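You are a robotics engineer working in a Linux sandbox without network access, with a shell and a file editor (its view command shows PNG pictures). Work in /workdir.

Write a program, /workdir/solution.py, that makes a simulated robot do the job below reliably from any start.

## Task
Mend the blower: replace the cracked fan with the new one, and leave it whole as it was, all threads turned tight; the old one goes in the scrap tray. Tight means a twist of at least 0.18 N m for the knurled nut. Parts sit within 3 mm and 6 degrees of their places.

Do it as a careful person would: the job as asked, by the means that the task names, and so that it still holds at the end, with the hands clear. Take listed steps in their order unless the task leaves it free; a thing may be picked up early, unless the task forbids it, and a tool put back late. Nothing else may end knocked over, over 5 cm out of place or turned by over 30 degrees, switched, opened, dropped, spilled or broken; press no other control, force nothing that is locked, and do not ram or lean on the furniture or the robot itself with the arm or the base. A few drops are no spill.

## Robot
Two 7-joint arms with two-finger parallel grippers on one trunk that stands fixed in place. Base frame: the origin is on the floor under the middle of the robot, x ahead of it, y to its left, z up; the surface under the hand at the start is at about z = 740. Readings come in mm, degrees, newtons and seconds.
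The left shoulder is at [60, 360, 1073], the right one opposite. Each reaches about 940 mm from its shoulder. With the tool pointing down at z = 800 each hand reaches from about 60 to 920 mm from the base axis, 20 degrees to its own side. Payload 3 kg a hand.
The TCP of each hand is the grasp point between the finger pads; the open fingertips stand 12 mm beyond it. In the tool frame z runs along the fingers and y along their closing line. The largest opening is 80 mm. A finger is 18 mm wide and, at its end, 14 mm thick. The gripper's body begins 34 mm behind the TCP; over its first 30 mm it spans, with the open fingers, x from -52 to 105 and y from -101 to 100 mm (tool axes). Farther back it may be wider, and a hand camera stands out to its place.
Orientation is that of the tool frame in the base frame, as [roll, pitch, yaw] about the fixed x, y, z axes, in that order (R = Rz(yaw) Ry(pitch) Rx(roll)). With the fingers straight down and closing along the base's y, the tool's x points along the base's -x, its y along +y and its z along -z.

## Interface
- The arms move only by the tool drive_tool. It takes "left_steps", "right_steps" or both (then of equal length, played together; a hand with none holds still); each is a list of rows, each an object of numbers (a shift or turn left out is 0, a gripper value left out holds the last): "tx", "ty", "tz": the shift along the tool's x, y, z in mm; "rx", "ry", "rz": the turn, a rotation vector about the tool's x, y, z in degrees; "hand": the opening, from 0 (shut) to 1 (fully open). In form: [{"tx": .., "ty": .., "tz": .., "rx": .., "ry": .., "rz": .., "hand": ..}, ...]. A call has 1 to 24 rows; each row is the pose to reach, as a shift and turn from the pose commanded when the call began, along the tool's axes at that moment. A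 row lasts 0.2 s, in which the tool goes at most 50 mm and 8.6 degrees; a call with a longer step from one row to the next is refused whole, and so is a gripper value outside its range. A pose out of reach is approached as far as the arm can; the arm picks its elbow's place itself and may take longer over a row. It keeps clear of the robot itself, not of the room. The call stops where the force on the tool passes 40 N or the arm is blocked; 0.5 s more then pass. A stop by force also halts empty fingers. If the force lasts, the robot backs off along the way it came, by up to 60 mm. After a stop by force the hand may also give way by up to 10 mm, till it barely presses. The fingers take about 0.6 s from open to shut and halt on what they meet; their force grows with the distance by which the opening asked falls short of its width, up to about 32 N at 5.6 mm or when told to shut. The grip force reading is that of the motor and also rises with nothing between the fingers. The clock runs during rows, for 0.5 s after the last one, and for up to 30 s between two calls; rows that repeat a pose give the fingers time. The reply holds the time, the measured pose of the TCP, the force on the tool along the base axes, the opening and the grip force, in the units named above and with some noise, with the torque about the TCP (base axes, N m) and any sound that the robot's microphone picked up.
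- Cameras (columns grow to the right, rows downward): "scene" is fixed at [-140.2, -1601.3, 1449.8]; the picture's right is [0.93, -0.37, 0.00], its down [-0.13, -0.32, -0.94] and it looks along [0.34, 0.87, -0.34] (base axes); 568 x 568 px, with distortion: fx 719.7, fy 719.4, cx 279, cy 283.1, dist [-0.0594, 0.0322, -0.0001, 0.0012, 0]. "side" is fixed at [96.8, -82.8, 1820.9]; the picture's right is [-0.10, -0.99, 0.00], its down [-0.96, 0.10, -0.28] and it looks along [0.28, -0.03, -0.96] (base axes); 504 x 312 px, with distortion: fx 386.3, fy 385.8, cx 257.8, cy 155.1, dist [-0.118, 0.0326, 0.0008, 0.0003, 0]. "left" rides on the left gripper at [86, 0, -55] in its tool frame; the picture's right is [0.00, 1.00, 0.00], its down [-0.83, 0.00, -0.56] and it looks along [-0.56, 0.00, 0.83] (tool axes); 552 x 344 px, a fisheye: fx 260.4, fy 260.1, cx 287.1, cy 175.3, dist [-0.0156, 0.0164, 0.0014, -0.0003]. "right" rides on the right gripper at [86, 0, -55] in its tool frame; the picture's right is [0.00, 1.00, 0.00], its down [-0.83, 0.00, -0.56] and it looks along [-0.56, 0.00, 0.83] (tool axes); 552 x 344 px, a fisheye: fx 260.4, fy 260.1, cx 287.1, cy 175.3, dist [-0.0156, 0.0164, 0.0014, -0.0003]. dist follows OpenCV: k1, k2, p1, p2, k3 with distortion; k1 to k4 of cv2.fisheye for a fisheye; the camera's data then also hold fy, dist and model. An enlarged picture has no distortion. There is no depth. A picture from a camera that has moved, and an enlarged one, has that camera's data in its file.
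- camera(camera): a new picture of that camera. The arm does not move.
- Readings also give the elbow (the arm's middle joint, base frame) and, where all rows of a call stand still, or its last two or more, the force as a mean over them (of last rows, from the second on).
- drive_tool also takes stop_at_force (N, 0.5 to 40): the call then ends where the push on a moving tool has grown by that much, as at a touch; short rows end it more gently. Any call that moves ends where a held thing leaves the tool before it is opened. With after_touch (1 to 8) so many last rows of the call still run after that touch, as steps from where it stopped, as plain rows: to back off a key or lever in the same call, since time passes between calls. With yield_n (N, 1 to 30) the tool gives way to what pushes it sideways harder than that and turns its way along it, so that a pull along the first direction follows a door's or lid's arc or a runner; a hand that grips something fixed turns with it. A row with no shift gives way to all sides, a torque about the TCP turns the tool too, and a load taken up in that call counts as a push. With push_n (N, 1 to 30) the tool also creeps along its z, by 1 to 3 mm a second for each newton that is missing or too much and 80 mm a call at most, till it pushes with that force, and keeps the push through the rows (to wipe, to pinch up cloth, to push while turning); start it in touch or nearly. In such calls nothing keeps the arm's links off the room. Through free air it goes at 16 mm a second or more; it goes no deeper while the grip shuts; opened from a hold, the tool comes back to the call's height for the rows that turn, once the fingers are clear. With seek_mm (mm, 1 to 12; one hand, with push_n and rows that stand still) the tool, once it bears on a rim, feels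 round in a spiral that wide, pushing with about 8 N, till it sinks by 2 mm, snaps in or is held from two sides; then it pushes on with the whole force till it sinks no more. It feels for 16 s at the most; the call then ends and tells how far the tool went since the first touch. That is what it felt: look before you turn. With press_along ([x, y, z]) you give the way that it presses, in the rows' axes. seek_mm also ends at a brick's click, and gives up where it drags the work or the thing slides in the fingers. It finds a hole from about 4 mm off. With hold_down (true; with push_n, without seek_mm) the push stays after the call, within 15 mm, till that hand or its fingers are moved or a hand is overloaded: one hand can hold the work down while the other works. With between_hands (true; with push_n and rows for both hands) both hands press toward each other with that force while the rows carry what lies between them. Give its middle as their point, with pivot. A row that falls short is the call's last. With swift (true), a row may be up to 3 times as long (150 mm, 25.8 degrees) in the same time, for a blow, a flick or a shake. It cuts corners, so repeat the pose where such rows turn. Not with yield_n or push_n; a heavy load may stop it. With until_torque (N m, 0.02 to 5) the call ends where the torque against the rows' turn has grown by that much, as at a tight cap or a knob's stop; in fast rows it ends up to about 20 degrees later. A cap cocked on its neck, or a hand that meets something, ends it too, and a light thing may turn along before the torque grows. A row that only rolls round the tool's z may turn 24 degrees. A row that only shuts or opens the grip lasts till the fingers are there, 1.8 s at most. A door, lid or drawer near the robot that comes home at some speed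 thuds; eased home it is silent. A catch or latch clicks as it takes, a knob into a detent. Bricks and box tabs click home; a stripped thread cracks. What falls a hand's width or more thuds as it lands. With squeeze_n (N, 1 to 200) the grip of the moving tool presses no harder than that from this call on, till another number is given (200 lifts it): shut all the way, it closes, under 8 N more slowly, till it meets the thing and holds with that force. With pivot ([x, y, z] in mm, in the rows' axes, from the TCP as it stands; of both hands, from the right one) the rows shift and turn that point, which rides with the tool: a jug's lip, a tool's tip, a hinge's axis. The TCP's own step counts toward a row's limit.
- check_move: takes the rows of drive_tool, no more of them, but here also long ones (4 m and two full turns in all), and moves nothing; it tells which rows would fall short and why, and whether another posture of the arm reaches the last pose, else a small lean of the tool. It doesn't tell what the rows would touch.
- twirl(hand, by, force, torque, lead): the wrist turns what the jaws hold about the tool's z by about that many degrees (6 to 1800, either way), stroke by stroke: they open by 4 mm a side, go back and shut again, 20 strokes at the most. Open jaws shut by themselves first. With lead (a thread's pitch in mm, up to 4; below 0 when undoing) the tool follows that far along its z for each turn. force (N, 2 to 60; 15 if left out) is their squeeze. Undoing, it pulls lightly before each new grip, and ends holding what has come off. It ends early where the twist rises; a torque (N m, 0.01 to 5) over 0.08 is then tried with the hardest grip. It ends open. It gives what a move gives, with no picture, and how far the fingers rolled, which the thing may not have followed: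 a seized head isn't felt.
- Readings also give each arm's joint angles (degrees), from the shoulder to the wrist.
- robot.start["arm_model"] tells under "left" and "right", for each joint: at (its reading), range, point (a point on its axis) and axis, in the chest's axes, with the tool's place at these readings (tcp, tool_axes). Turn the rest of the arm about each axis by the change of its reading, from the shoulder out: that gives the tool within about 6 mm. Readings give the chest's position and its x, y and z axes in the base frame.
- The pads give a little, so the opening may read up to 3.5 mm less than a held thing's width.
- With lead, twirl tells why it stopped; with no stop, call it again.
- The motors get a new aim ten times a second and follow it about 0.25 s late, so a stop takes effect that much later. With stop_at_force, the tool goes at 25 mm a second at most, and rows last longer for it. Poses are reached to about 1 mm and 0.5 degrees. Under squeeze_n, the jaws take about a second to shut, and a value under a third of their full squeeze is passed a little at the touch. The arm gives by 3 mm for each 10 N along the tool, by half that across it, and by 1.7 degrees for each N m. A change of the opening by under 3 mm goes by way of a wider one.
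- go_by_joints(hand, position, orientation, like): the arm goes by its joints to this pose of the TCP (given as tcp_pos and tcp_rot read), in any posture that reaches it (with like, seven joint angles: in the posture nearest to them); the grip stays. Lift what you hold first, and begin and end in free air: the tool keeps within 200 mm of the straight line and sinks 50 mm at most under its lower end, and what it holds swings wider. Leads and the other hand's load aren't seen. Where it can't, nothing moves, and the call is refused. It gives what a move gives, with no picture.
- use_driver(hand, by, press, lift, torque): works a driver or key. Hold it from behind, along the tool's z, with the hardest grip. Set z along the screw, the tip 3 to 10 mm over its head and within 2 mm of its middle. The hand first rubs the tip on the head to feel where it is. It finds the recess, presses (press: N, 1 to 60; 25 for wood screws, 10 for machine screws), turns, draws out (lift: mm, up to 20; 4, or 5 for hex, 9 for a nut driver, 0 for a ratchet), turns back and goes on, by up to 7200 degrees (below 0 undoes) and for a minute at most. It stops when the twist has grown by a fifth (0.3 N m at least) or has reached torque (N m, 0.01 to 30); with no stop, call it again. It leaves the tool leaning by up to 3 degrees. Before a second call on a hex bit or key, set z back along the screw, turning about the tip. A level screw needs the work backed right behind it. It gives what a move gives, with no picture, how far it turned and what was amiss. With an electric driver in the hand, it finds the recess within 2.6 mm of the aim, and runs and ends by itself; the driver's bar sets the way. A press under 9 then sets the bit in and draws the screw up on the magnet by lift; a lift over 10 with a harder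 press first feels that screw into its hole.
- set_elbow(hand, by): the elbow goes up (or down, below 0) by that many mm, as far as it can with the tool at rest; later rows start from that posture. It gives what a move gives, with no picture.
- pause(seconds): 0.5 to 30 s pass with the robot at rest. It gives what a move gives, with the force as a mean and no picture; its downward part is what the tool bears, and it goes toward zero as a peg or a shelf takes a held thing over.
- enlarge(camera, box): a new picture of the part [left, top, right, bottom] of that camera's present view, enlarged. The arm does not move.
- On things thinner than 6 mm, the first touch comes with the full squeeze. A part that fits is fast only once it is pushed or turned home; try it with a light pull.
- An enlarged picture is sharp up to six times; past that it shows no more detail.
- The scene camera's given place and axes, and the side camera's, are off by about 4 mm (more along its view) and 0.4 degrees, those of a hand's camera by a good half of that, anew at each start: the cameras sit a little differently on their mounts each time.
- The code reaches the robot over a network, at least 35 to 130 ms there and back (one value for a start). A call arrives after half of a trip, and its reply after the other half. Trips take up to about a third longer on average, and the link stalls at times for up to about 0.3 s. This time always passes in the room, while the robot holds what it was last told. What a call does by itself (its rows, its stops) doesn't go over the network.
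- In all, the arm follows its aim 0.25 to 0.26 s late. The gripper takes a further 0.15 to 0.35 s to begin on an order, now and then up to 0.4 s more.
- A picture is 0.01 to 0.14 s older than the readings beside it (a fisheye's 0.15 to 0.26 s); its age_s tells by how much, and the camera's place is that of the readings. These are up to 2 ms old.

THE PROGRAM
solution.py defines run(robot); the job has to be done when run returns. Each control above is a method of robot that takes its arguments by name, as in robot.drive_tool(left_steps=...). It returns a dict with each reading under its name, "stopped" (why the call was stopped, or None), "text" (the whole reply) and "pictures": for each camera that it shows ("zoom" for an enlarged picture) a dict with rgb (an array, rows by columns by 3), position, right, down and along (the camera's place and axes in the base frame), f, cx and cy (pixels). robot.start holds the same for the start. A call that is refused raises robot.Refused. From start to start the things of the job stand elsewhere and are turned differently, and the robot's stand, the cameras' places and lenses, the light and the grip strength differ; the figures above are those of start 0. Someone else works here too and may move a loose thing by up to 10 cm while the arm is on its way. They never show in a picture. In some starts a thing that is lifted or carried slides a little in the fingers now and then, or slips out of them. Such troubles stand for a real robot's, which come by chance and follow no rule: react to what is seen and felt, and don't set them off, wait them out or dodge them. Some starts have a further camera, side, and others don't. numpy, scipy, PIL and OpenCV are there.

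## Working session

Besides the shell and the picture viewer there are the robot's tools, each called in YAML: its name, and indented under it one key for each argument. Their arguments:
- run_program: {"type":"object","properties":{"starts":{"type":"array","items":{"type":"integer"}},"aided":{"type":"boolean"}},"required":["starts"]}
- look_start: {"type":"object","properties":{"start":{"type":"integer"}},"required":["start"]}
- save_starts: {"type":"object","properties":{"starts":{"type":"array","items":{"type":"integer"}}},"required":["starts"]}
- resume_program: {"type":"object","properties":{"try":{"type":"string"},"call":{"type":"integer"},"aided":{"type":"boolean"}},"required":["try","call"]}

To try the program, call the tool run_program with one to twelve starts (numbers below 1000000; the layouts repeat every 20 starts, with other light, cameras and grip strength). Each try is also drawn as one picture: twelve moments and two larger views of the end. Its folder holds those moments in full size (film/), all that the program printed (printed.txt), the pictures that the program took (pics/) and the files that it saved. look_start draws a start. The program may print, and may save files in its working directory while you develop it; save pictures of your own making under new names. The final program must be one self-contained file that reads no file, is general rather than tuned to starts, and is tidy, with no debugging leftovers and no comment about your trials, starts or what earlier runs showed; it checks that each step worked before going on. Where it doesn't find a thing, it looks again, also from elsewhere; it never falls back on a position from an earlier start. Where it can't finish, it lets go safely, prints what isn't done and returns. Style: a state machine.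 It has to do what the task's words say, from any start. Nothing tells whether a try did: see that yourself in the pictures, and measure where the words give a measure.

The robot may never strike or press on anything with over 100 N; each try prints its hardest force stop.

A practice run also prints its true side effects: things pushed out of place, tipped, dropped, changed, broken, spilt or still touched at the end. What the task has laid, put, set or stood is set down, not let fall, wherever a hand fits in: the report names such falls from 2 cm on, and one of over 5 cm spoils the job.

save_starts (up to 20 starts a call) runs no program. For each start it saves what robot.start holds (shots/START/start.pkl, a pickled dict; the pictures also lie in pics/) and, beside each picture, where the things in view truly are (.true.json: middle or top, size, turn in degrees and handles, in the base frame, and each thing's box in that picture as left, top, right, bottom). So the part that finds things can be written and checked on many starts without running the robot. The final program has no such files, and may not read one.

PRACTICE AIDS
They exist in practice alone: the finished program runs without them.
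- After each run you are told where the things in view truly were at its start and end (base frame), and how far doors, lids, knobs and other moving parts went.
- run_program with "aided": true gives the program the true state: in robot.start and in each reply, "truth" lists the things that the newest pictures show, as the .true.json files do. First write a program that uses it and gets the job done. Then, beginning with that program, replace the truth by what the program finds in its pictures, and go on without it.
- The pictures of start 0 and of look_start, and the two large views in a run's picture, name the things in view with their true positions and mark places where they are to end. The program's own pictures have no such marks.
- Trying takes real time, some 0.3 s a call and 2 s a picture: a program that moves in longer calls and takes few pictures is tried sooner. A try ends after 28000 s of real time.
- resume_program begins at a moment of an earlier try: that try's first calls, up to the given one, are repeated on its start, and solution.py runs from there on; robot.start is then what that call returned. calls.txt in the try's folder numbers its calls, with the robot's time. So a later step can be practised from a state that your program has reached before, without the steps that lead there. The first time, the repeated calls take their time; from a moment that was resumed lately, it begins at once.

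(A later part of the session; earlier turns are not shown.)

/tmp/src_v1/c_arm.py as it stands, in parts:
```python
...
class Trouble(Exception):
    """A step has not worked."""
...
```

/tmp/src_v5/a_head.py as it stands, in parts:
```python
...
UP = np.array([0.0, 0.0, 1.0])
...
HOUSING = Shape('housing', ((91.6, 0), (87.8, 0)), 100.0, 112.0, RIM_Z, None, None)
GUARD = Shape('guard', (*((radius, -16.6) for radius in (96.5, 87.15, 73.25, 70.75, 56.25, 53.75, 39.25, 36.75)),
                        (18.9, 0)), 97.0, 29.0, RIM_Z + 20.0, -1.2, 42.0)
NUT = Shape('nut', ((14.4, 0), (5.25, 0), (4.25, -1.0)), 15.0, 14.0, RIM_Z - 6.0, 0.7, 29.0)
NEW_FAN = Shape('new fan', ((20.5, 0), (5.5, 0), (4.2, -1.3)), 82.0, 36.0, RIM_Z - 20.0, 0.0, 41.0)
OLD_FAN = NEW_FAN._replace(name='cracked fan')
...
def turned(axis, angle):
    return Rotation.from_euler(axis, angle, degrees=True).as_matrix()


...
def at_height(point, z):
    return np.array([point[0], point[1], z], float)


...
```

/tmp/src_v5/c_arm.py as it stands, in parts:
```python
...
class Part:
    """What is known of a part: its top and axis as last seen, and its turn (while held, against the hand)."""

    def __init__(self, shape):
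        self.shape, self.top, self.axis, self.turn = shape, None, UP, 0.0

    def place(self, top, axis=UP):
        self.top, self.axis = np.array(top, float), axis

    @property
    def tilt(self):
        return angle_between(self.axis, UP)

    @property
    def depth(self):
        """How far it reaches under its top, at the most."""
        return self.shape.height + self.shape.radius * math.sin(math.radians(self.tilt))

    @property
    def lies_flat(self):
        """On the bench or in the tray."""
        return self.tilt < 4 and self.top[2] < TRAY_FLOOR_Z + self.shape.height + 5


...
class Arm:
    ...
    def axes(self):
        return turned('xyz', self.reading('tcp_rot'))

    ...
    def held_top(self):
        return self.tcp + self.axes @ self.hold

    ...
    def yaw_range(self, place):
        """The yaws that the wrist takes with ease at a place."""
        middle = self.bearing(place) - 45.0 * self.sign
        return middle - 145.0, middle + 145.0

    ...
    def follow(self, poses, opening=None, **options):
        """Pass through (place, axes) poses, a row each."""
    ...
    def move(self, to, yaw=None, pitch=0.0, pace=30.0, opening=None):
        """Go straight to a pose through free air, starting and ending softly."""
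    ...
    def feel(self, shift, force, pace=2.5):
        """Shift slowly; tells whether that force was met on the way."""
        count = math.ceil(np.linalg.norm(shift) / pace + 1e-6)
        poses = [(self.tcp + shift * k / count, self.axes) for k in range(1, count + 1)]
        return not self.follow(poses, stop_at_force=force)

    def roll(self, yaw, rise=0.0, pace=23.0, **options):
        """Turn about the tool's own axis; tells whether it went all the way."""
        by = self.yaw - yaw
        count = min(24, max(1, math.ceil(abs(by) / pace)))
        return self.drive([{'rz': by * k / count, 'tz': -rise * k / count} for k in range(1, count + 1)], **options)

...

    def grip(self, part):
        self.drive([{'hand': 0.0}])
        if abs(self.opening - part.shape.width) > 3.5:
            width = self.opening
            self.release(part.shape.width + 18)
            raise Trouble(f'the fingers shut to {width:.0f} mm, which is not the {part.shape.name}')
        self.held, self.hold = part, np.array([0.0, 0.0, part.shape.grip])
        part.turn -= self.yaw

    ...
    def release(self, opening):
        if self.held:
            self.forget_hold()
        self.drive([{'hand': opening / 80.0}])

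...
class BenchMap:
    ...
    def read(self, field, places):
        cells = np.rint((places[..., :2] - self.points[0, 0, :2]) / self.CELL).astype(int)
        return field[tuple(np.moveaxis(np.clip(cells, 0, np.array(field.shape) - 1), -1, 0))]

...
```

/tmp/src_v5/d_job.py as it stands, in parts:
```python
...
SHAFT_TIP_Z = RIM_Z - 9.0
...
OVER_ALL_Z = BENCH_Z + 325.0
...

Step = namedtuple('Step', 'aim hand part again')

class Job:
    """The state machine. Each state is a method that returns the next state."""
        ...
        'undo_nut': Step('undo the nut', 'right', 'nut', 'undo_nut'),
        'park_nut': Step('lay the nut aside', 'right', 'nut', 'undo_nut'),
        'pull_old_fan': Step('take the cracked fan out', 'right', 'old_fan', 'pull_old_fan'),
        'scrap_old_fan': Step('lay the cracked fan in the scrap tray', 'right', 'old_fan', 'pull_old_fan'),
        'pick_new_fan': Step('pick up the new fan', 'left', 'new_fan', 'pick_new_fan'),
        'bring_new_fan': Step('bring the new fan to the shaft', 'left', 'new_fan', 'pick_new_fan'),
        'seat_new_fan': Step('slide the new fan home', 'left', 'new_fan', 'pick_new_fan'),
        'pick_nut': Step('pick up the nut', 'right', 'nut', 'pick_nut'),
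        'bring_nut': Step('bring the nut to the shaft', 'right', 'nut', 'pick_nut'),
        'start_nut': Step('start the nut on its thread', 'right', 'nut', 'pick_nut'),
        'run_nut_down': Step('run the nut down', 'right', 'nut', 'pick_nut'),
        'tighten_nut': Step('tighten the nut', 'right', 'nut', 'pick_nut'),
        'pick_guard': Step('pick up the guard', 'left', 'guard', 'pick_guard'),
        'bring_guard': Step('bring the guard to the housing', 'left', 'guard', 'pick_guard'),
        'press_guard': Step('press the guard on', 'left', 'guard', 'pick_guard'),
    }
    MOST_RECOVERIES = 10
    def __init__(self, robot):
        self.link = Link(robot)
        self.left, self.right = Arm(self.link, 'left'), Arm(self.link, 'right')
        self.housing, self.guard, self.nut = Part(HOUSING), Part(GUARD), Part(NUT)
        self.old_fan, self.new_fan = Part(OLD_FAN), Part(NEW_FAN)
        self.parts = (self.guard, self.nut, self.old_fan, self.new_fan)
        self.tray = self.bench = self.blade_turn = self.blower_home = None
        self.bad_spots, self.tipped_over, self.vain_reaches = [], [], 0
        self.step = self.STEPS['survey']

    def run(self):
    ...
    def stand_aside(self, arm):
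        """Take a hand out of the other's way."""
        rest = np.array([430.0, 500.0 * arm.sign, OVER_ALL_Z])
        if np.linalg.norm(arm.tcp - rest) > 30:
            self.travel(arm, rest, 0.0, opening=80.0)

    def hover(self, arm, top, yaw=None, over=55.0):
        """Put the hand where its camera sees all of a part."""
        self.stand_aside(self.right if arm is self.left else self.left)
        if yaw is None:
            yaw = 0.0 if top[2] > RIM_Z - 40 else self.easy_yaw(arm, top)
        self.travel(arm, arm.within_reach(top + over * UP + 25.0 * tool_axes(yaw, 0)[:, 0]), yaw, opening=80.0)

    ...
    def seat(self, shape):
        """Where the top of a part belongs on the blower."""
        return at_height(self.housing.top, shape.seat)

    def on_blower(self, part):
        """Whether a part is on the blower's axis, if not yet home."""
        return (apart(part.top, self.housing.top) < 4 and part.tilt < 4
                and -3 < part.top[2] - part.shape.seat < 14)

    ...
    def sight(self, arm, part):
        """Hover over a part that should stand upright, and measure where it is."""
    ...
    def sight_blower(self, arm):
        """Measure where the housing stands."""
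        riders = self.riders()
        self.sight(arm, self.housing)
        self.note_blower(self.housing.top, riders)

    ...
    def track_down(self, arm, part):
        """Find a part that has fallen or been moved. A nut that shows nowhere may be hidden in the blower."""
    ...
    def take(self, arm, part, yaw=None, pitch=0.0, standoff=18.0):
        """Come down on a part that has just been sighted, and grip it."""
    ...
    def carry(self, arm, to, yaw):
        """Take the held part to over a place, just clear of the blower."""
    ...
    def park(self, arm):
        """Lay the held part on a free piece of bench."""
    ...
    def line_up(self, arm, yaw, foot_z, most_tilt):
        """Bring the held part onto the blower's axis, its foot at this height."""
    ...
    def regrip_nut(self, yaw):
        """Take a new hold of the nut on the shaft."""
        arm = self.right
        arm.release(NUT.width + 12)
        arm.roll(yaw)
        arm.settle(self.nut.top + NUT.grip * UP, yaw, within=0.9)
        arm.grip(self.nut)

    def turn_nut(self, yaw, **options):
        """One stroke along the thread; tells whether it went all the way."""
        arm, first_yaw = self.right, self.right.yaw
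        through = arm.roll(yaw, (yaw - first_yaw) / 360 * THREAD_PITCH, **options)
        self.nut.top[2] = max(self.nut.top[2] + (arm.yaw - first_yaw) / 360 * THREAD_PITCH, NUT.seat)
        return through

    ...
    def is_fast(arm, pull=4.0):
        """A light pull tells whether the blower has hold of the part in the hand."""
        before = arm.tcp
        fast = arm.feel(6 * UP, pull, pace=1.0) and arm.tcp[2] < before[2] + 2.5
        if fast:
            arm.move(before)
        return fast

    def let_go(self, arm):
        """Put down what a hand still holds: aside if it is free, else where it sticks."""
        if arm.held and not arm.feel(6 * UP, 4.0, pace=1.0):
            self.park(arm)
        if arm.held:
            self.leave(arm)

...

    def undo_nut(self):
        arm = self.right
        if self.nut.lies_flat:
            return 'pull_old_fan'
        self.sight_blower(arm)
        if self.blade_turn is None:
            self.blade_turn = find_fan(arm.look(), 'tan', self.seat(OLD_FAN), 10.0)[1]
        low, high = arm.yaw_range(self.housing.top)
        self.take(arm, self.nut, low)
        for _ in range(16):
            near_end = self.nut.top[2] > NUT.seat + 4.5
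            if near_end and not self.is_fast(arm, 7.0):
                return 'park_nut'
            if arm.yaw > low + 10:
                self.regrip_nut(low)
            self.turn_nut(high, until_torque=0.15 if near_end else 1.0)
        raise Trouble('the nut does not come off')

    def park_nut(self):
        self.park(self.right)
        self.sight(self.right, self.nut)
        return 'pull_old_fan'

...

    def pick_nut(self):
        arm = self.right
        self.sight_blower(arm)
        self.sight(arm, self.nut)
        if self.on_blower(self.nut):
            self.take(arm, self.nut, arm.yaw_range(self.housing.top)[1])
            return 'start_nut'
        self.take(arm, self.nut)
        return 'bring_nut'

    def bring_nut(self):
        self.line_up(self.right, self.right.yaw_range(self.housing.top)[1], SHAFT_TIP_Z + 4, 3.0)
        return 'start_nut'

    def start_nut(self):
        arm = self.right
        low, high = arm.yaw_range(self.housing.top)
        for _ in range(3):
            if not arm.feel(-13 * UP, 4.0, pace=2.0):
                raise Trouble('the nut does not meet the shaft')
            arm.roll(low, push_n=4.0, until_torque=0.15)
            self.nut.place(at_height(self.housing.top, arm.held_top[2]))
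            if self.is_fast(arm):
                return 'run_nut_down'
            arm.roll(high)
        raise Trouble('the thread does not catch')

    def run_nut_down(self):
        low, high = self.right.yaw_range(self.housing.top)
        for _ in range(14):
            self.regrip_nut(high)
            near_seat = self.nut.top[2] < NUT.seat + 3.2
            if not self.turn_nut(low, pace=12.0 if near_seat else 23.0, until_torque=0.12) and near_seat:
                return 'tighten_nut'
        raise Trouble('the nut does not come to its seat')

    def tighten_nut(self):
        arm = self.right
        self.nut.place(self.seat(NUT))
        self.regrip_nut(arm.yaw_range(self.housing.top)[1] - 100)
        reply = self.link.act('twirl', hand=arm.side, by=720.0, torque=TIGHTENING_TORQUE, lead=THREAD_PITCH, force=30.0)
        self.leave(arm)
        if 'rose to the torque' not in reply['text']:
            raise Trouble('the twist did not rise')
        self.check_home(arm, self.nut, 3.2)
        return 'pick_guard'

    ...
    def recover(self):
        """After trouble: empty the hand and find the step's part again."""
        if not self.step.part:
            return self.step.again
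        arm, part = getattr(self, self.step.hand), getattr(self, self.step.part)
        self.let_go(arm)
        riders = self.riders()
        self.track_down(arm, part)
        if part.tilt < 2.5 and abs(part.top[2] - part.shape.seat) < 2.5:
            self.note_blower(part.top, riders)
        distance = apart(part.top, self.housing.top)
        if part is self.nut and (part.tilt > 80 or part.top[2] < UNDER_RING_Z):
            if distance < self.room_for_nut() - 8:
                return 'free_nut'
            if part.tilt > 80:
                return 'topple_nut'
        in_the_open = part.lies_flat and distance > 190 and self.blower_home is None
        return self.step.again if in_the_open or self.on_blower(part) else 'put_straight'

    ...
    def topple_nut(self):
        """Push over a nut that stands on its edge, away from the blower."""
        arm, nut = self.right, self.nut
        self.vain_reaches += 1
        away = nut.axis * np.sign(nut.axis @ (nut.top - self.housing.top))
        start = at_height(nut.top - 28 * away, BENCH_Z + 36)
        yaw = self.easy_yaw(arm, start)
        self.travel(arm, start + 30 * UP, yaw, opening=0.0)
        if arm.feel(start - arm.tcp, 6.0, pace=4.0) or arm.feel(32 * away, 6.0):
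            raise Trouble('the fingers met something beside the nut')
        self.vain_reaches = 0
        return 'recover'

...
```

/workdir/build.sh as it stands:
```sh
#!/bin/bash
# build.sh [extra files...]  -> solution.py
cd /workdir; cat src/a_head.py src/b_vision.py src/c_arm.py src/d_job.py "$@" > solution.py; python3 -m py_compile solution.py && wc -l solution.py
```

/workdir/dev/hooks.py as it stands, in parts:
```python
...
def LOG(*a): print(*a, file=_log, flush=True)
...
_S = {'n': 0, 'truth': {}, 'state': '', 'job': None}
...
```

View /workdir/pics/nutfail.png

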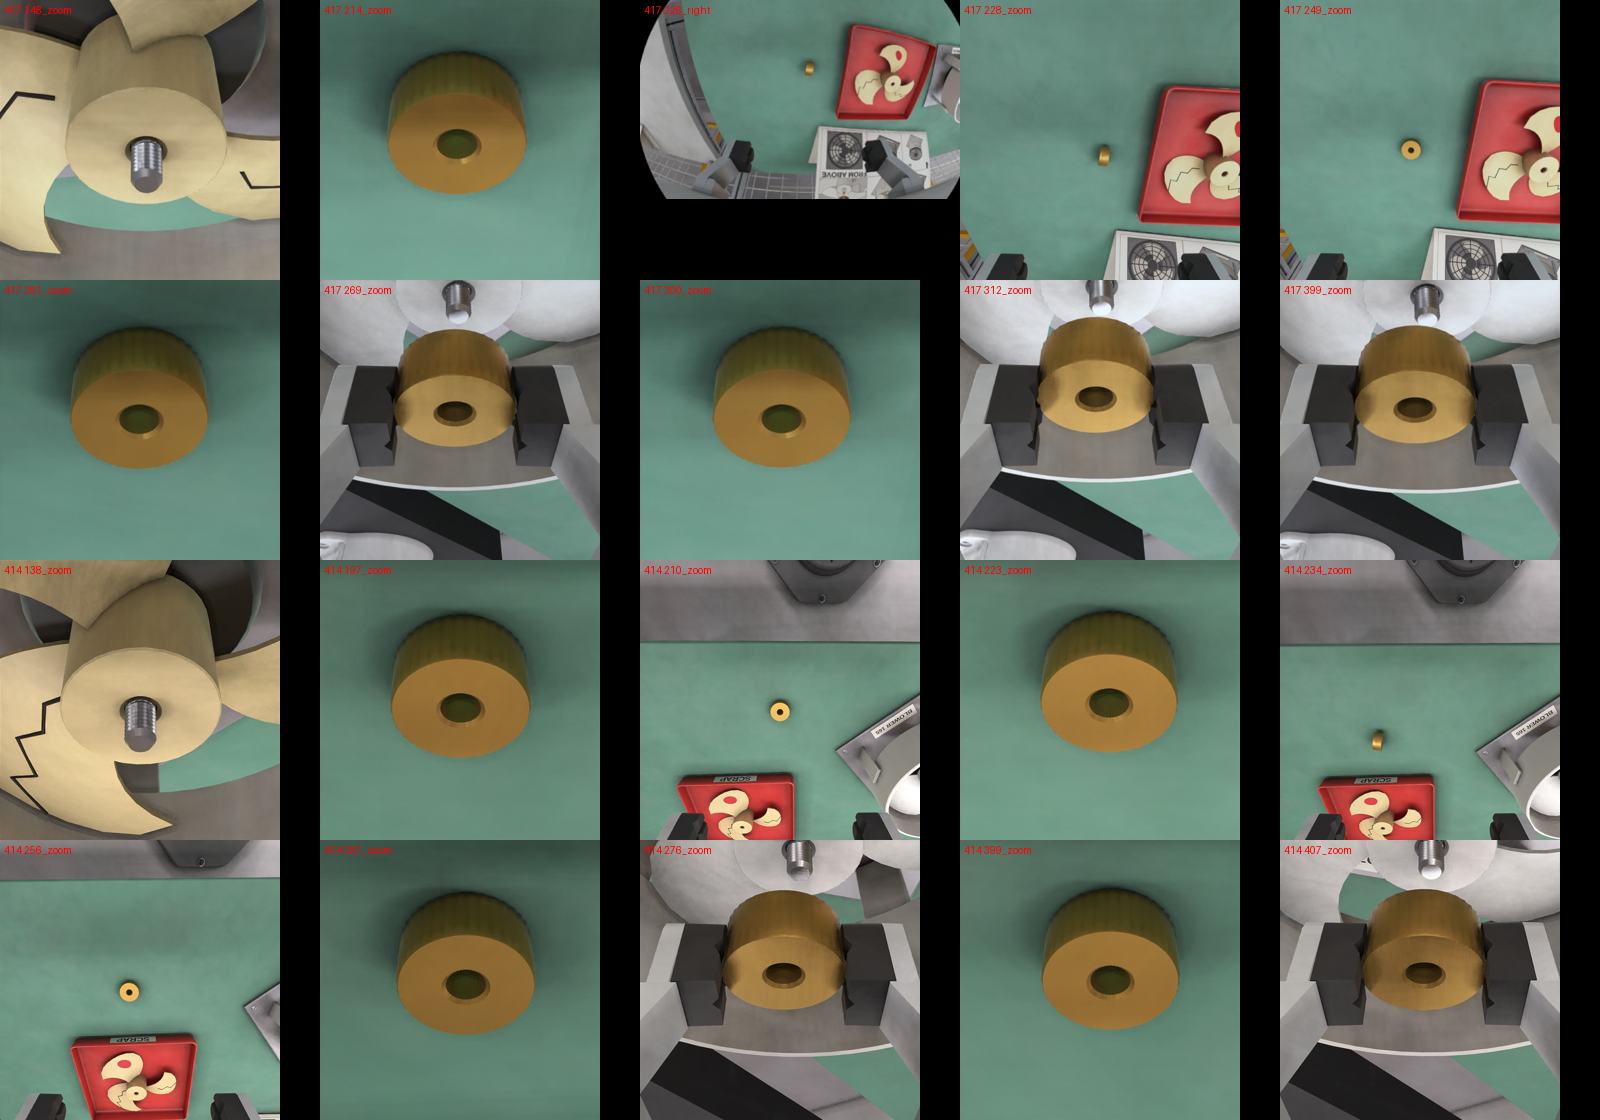

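```bash
cd /workdir; python3 - <<'E'
p='src/c_arm.py'; s=open(p).read()
s=s.replace('''    """What is known of a part: its top and axis as last seen, and its turn (while held, against the hand)."""

    def __init__(self, shape):
        self.shape, self.top, self.axis, self.turn = shape, None, UP, 0.0
''','''    """A part, the arm that handles it, its top and axis as last seen, and its turn (while held, against the hand)."""

    def __init__(self, shape, arm):
        self.shape, self.arm, self.top, self.axis, self.turn = shape, arm, None, UP, 0.0
''')
s=s.replace('''    def grip(self, part):
''','''    def bank(self, angle):
        """Turn on the spot about the base's x, till the tool leans by this angle toward the other arm."""
        by = -self.sign * angle - math.degrees(math.atan2(self.axes[1, 2], -self.axes[2, 2]))
        count = math.ceil(abs(by) / 5 + 1e-6)
        if not self.follow([(self.tcp, turned('x', by * k / count) @ self.axes) for k in range(1, count + 1)]):
            raise Trouble(f"the {self.side} hand was stopped: {self.link.readings['stopped']}")

    def grip(self, part):
''')
open(p,'w').write(s)

p='src/d_job.py'; s=open(p).read()
import re
s=s.replace("Step = namedtuple('Step', 'aim hand part again')","Step = namedtuple('Step', 'aim part again')")
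s=re.sub(r"(Step\('[^']*', )(?:'left'|'right'|None), ",r"\1",s)
s=s.replace("""        'bring_nut': Step(""","""        'turn_nut_over': Step('turn the nut over', 'nut', 'pick_nut'),
        'bring_nut': Step(""")
s=s.replace('''        self.housing, self.guard, self.nut = Part(HOUSING), Part(GUARD), Part(NUT)
        self.old_fan, self.new_fan = Part(OLD_FAN), Part(NEW_FAN)
''','''        self.guard, self.new_fan = Part(GUARD, self.left), Part(NEW_FAN, self.left)
        self.housing, self.nut, self.old_fan = (Part(shape, self.right) for shape in (HOUSING, NUT, OLD_FAN))
''')
s=s.replace('''        self.bad_spots, self.tipped_over, self.vain_reaches = [], [], 0
''','''        self.bad_spots, self.tipped_over, self.vain_reaches = [], [], 0
        self.nut_upside_down = False
''')
s=s.replace('''    def hover(self, arm, top, yaw=None, over=55.0):
        """Put the hand where its camera sees all of a part."""
        self.stand_aside(self.right if arm is self.left else self.left)
''','''    def other(self, arm):
        return self.right if arm is self.left else self.left

    def hover(self, arm, top, yaw=None, over=55.0):
        """Put the hand where its camera sees all of a part."""
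        self.stand_aside(self.other(arm))
''')
s=s.replace('''        """Take a new hold of the nut on the shaft."""
        arm = self.right
''','''        """Take a new hold of the nut on the shaft."""
        arm = self.nut.arm
''')
s=s.replace("arm, first_yaw = self.right, self.right.yaw","arm, first_yaw = self.nut.arm, self.nut.arm.yaw")
s=s.replace('''    def undo_nut(self):
        arm = self.right
''','''    def undo_nut(self):
        arm = self.nut.arm
''')
s=s.replace('''        self.park(self.right)
        self.sight(self.right, self.nut)
''','''        self.park(self.nut.arm)
        self.sight(self.nut.arm, self.nut)
''')
old=s[s.index("    def pick_nut(self):"):s.index("        self.nut.place(self.seat(NUT))\n")]
new='''    def pick_nut(self):
        arm = self.nut.arm
        self.sight_blower(arm)
        self.sight(arm, self.nut)
        if self.on_blower(self.nut):
            self.take(arm, self.nut, arm.yaw_range(self.housing.top)[1])
            return 'start_nut'
        self.take(arm, self.nut)
        return 'turn_nut_over' if self.nut_upside_down else 'bring_nut'

    def turn_nut_over(self):
        """The hands meet fingertip to fingertip, and the other one takes the nut by its other face."""
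        giver, taker = self.nut.arm, self.other(self.nut.arm)
        spots = {arm: np.array([430.0, 150.0 * arm.sign, OVER_ALL_Z]) for arm in (giver, taker)}
        giver.move(at_height(giver.tcp, OVER_ALL_Z))
        giver.move(spots[giver], -90.0 * giver.sign)
        taker.move(spots[taker], 0.0, opening=NUT.width + 18)
        try:
            giver.bank(90.0)
            taker.bank(90.0)
            giver.feel(100 * giver.axes[:, 2], 10.0, pace=5.0)
            for gap in (40.0, 0.0, 0.0):
                aim = giver.held_top + (NUT.height + NUT.grip + gap) * giver.axes[:, 2]
                if taker.feel(aim - taker.tcp, 8.0, pace=5.0):
                    raise Trouble('the hands met each other')
            taker.grip(self.nut)
            giver.release(NUT.width + 18)
            self.nut.arm, self.nut_upside_down = taker, False
        finally:
            for arm in (giver, taker):
                arm.feel(spots[arm] - arm.tcp, 15.0, pace=5.0)
                arm.bank(0.0)
            self.stand_aside(self.other(self.nut.arm))
        return 'bring_nut'

    def bring_nut(self):
        arm = self.nut.arm
        self.line_up(arm, arm.yaw_range(self.housing.top)[1], SHAFT_TIP_Z + 4, 3.0)
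        return 'start_nut'

    def start_nut(self):
        arm = self.nut.arm
        low, high = arm.yaw_range(self.housing.top)
        for _ in range(3):
            if not arm.feel(-13 * UP, 4.0, pace=2.0):
                break
            arm.roll(low, push_n=4.0, until_torque=0.15)
            self.nut.place(at_height(self.housing.top, arm.held_top[2]))
            if self.is_fast(arm):
                return 'run_nut_down'
            arm.roll(high)
        self.nut_upside_down = True
        raise Trouble('the thread does not catch, so the nut may be upside down')

    def run_nut_down(self):
        low, high = self.nut.arm.yaw_range(self.housing.top)
        for _ in range(14):
            self.regrip_nut(high)
            near_seat = self.nut.top[2] < NUT.seat + 3.2
            if not self.turn_nut(low, pace=12.0 if near_seat else 23.0, until_torque=0.12) and near_seat:
                return 'tighten_nut'
        raise Trouble('the nut does not come to its seat')

    def tighten_nut(self):
        arm = self.nut.arm
'''
s=s.replace(old,new)
s=s.replace('''        arm, part = getattr(self, self.step.hand), getattr(self, self.step.part)
        self.let_go(arm)
        riders = self.riders()
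        self.track_down(arm, part)
''','''        part = getattr(self, self.step.part)
        self.let_go(part.arm)
        riders = self.riders()
        self.track_down(part.arm, part)
''')
s=s.replace('''        arm, part = getattr(self, self.step.hand), getattr(self, self.step.part)
''','''        part = getattr(self, self.step.part)
        arm = part.arm
''')
s=s.replace("arm, nut = self.right, self.nut\n","arm, nut = self.nut.arm, self.nut\n")
open(p,'w').write(s)
E
grep -n "step.hand\|self.right" src/d_job.py; sed -n '/STEPS = {/,/}/p' src/d_job.py
cat > dev/flip.py <<'E'

# ===== practice: turn the nut over right after it has come off =====
_pn0 = Job.park_nut
def _pn(s):
    if not _S.get('flipped'):
        _S['flipped'] = True
        s.carry(s.right, s.right.tcp, 0.0)
        LOG('INJECT flip'); s.turn_nut_over()
    return _pn0(s)
Job.park_nut = _pn
E
./build.sh dev/hooks.py dev/flip.py
```

```text
65:        self.left, self.right = Arm(self.link, 'left'), Arm(self.link, 'right')
67:        self.housing, self.nut, self.old_fan = (Part(shape, self.right) for shape in (HOUSING, NUT, OLD_FAN))
112:        return self.right if arm is self.left else self.left
403:            for arm in (self.left, self.right):
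405:            views += [self.left.look(), self.right.look()]
460:        self.sight(self.right, self.old_fan)
461:        self.take(self.right, self.old_fan)
465:        arm = self.right
636:        arm = self.right
685:        self.sight_blower(self.right)
687:            self.shift_blower(self.right, self.blower_home)
694:        arms = (self.left, self.right)
    STEPS = {
        'survey': Step('find the blower, the new fan and the tray', None, 'survey'),
        'pull_guard': Step('take the guard off', 'guard', 'pull_guard'),
        'park_guard': Step('lay the guard aside', 'guard', 'pull_guard'),
        'undo_nut': Step('undo the nut', 'nut', 'undo_nut'),
        'park_nut': Step('lay the nut aside', 'nut', 'undo_nut'),
        'pull_old_fan': Step('take the cracked fan out', 'old_fan', 'pull_old_fan'),
        'scrap_old_fan': Step('lay the cracked fan in the scrap tray', 'old_fan', 'pull_old_fan'),
        'pick_new_fan': Step('pick up the new fan', 'new_fan', 'pick_new_fan'),
        'bring_new_fan': Step('bring the new fan to the shaft', 'new_fan', 'pick_new_fan'),
        'seat_new_fan': Step('slide the new fan home', 'new_fan', 'pick_new_fan'),
        'pick_nut': Step('pick up the nut', 'nut', 'pick_nut'),
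        'turn_nut_over': Step('turn the nut over', 'nut', 'pick_nut'),
        'bring_nut': Step('bring the nut to the shaft', 'nut', 'pick_nut'),
        'start_nut': Step('start the nut on its thread', 'nut', 'pick_nut'),
        'run_nut_down': Step('run the nut down', 'nut', 'pick_nut'),
        'tighten_nut': Step('tighten the nut', 'nut', 'pick_nut'),
        'pick_guard': Step('pick up the guard', 'guard', 'pick_guard'),
        'bring_guard': Step('bring the guard to the housing', 'guard', 'pick_guard'),
        'press_guard': Step('press the guard on', 'guard', 'pick_guard'),
    }
1489 solution.py
```

run_program:
  starts: [181,187,190]
  aided: true

```text
start 181: the program ran to its end; ended at 637 s after 345 calls; force stops 0; side effects: none; picture: runs/040_start181/film.png
truly, at the start (base frame, mm): fan housing middle [445.0, 58.0, 796.0], turned -61.0 degrees; fan middle [509.0, 408.0, 758.0], turned 29.0 degrees; knurled nut middle [445.0, 58.0, 839.0], turned -61.0 degrees; fan guard middle [445.0, 58.0, 858.0], turned -61.0 degrees; cracked fan middle [442.0, 54.0, 814.0], turned -61.0 degrees; scrap top [466.0, -334.0, 744.0], turned -119.0 degrees; scrap tray middle [466.0, -334.0, 755.0], turned -119.0 degrees; leaflet middle [797.0, -60.0, 873.0], turned -96.0 degrees
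truly, at the end (base frame, mm): fan housing middle [442.0, 61.0, 796.0], turned -62.0 degrees; fan middle [439.0, 56.0, 814.0], turned -58.0 degrees; knurled nut middle [442.0, 61.0, 839.0], turned -84.0 degrees; fan guard middle [442.0, 61.0, 858.0], turned -61.0 degrees; cracked fan middle [464.0, -338.0, 762.0], turned -59.0 degrees; scrap top [466.0, -334.0, 744.0], turned -119.0 degrees; scrap tray middle [466.0, -334.0, 755.0], turned -119.0 degrees
Could not start the nut on its thread: the thread does not catch, so the nut may be upside down.
The blower is mended.

start 187: the program ran to its end; ended at 1431 s after 743 calls; force stops 0; side effects: none; picture: runs/040_start187/film.png
truly, at the start (base frame, mm): fan housing middle [519.0, -190.0, 796.0], turned -73.0 degrees; fan middle [491.0, 80.0, 758.0], turned 165.0 degrees; knurled nut middle [519.0, -190.0, 839.0], turned -73.0 degrees; fan guard middle [519.0, -190.0, 858.0], turned -73.0 degrees; cracked fan middle [515.0, -194.0, 814.0], turned -73.0 degrees; scrap top [534.0, -455.0, 744.0], turned -93.0 degrees; scrap tray middle [534.0, -455.0, 755.0], turned -93.0 degrees
truly, at the end (base frame, mm): fan housing middle [519.0, -187.0, 796.0], turned -72.0 degrees; fan middle [523.0, -184.0, 814.0], turned 99.0 degrees; knurled nut middle [519.0, -187.0, 839.0], turned 50.0 degrees; fan guard middle [519.0, -187.0, 858.0], turned -73.0 degrees; cracked fan middle [529.0, -459.0, 762.0], turned -73.0 degrees; scrap top [534.0, -455.0, 744.0], turned -93.0 degrees; scrap tray middle [534.0, -455.0, 755.0], turned -93.0 degrees
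Could not bring the new fan to the shaft: the new fan has left the fingers.
Could not start the nut on its thread: the thread does not catch, so the nut may be upside down.
Could not turn the nut over: the nut has left the fingers.
Could not turn the nut over: the nut has left the fingers.
Could not run the nut down: the nut does not come to its seat.
Could not start the nut on its thread: the thread does not catch, so the nut may be upside down.
Could not start the nut on its thread: the thread does not catch, so the nut may be upside down.
Could not start the nut on its thread: the thread does not catch, so the nut may be upside down.
The blower is mended.

start 190: the program ran to its end; ended at 679 s after 364 calls; force stops 0; side effects: none; picture: runs/040_start190/film.png
truly, at the start (base frame, mm): fan housing middle [412.0, -124.0, 796.0], turned -87.0 degrees; fan middle [521.0, 149.0, 758.0], turned 88.0 degrees; knurled nut middle [412.0, -124.0, 839.0], turned -87.0 degrees; fan guard middle [412.0, -124.0, 858.0], turned -87.0 degrees; cracked fan middle [408.0, -126.0, 814.0], turned -87.0 degrees; scrap top [410.0, -491.0, 744.0], turned -114.0 degrees; leaflet middle [724.0, -255.0, 873.0], turned -103.0 degrees; scrap tray middle [410.0, -491.0, 755.0], turned -114.0 degrees
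truly, at the end (base frame, mm): fan housing middle [411.0, -124.0, 796.0], turned -88.0 degrees; fan middle [416.0, -127.0, 814.0], turned 33.0 degrees; knurled nut middle [411.0, -124.0, 839.0], turned -154.0 degrees; fan guard middle [411.0, -124.0, 858.0], turned -87.0 degrees; cracked fan middle [404.0, -493.0, 762.0], turned -87.0 degrees; scrap top [410.0, -491.0, 744.0], turned -114.0 degrees; scrap tray middle [410.0, -491.0, 755.0], turned -114.0 degrees
Could not start the nut on its thread: the thread does not catch, so the nut may be upside down.
Could not turn the nut over: the nut has left the fingers.
The blower is mended.
```

```bash
cd /workdir; for s in 181 187 190; do echo == $s; grep -E "^STATE|^>>>|INJECT" runs/040_start$s/log.txt | awk '/INJECT/{f=1} f' | sed -E 's/^STATE (\w+) (\S+) .*knurled nut (\[[^]]*\] \S+ [0-9]+).*/\1 \2 \3/' | grep -vE "^(pull_old|scrap|pick_new|bring_new|seat_new|.*_guard)" | cut -c1-110; done
```

```text
== 181
INJECT flip
turn_nut_over 166.1 [445.  61. 878.] -142.0 0
park_nut 228.3 [ 430.  150. 1065.] 52.0 179
pick_nut 334.6 [386. 301. 754.] 52.0 180
bring_nut 345.7 [386. 300. 754.] 52.0 180
start_nut 355.8 [444.  61. 861.] 114.0 180
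>>> Could not start the nut on its thread: the thread does not catch, so the nut may be upside down.
recover 357.8 [444.  61. 848.] 114.0 180
pick_nut 380.2 [421. 309. 754.] 52.0 180
turn_nut_over 406.6 [442. 379. 754.] 29.0 180
bring_nut 472.1 [ 429. -150. 1066.] 59.0 1
start_nut 483.1 [443.  60. 860.] -63.0 0
run_nut_down 490.8 [443.  58. 852.] 8.0 0
tighten_nut 564.0 [443.  61. 846.] -76.0 0
>>> The blower is mended.
== 187
INJECT flip
turn_nut_over 172.7 [ 520. -191.  877.] -143.0 0
park_nut 237.8 [ 430.  150. 1067.] 54.0 179
>>> Could not bring the new fan to the shaft: the new fan has left the fingers.
recover 307.7 [387. 204. 756.] 54.0 180
put_straight 317.6 [387. 204. 756.] 54.0 180
pick_nut 419.9 [387. 204. 756.] 54.0 180
bring_nut 438.1 [432. 250. 754.] 54.0 180
start_nut 451.5 [ 520. -189.  862.] 104.0 180
>>> Could not start the nut on its thread: the thread does not catch, so the nut may be upside down.
recover 453.5 [ 520. -189.  849.] 104.0 180
pick_nut 477.2 [430. 175. 754.] 54.0 180
turn_nut_over 494.4 [430. 176. 754.] 55.0 180
>>> Could not turn the nut over: the nut has left the fingers.
recover 496.9 [444. 126. 754.] -40.0 0
pick_nut 505.1 [444. 126. 754.] -40.0 0
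turn_nut_over 521.6 [443. 126. 754.] -39.0 0
>>> Could not turn the nut over: the nut has left the fingers.
recover 524.0 [441.  33. 754.] -37.0 0
pick_nut 529.3 [441.  33. 754.] -37.0 0
turn_nut_over 545.0 [441.  35. 754.] -36.0 0
bring_nut 608.5 [ 430. -151. 1069.] 126.0 180
start_nut 620.0 [ 519. -189.  861.] -24.0 180
run_nut_down 628.1 [ 518. -189.  848.] 46.0 180
>>> Could not run the nut down: the nut does not come to its seat.
recover 801.6 [ 519. -188.  846.] -8.0 180
pick_nut 827.2 [ 459. -650.  754.] 73.0 180
bring_nut 846.7 [ 459. -649.  754.] 73.0 180
start_nut 859.9 [ 519. -189.  861.] -77.0 180
>>> Could not start the nut on its thread: the thread does not catch, so the nut may be upside down.
recover 862.0 [ 519. -189.  847.] -77.0 180
pick_nut 887.9 [ 459. -649.  754.] 72.0 180
turn_nut_over 906.2 [ 459. -648.  754.] 72.0 180
bring_nut 971.2 [ 430.  150. 1069.] -161.0 2
start_nut 982.8 [ 521. -190.  862.] -111.0 2
>>> Could not start the nut on its thread: the thread does not catch, so the nut may be upside down.
recover 1016.1 [ 522. -191.  862.] -110.0 1
pick_nut 1039.4 [429. 174. 754.] -154.0 0
turn_nut_over 1057.2 [429. 175. 754.] -153.0 0
bring_nut 1121.3 [ 430. -149. 1065.] -109.0 179
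start_nut 1133.5 [ 518. -188.  861.] 101.0 180
>>> Could not start the nut on its thread: the thread does not catch, so the nut may be upside down.
recover 1166.8 [ 519. -188.  851.] 102.0 179
pick_nut 1194.2 [ 460. -650.  754.] -108.0 180
turn_nut_over 1212.4 [ 460. -649.  754.] -108.0 180
bring_nut 1277.2 [ 430.  150. 1066.] 18.0 0
start_nut 1289.3 [ 520. -190.  861.] 68.0 1
run_nut_down 1297.5 [ 520. -189.  852.] 138.0 0
tighten_nut 1372.1 [ 519. -188.  846.] 64.0 0
>>> The blower is mended.
== 190
INJECT flip
turn_nut_over 177.2 [ 412. -124.  878.] -144.0 0
park_nut 242.9 [ 429.  151. 1064.] 53.0 179
pick_nut 346.9 [298. 100. 754.] 53.0 180
bring_nut 358.4 [298. 100. 754.] 53.0 180
start_nut 368.8 [ 411. -123.  861.] 94.0 180
>>> Could not start the nut on its thread: the thread does not catch, so the nut may be upside down.
recover 370.9 [ 411. -123.  848.] 94.0 180
pick_nut 393.6 [300. 101. 754.] 48.0 180
turn_nut_over 411.4 [300. 101. 754.] 48.0 180
>>> Could not turn the nut over: the nut has left the fingers.
recover 418.7 [359. 119. 754.] -14.0 180
pick_nut 425.7 [359. 119. 754.] -14.0 180
turn_nut_over 441.4 [359. 118. 754.] -13.0 180
bring_nut 505.0 [ 427. -151. 1067.] 108.0 0
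start_nut 517.8 [ 412. -124.  861.] -28.0 0
run_nut_down 526.4 [ 411. -125.  853.] 42.0 0
tighten_nut 606.7 [ 411. -124.  846.] -143.0 0
>>> The blower is mended.
```

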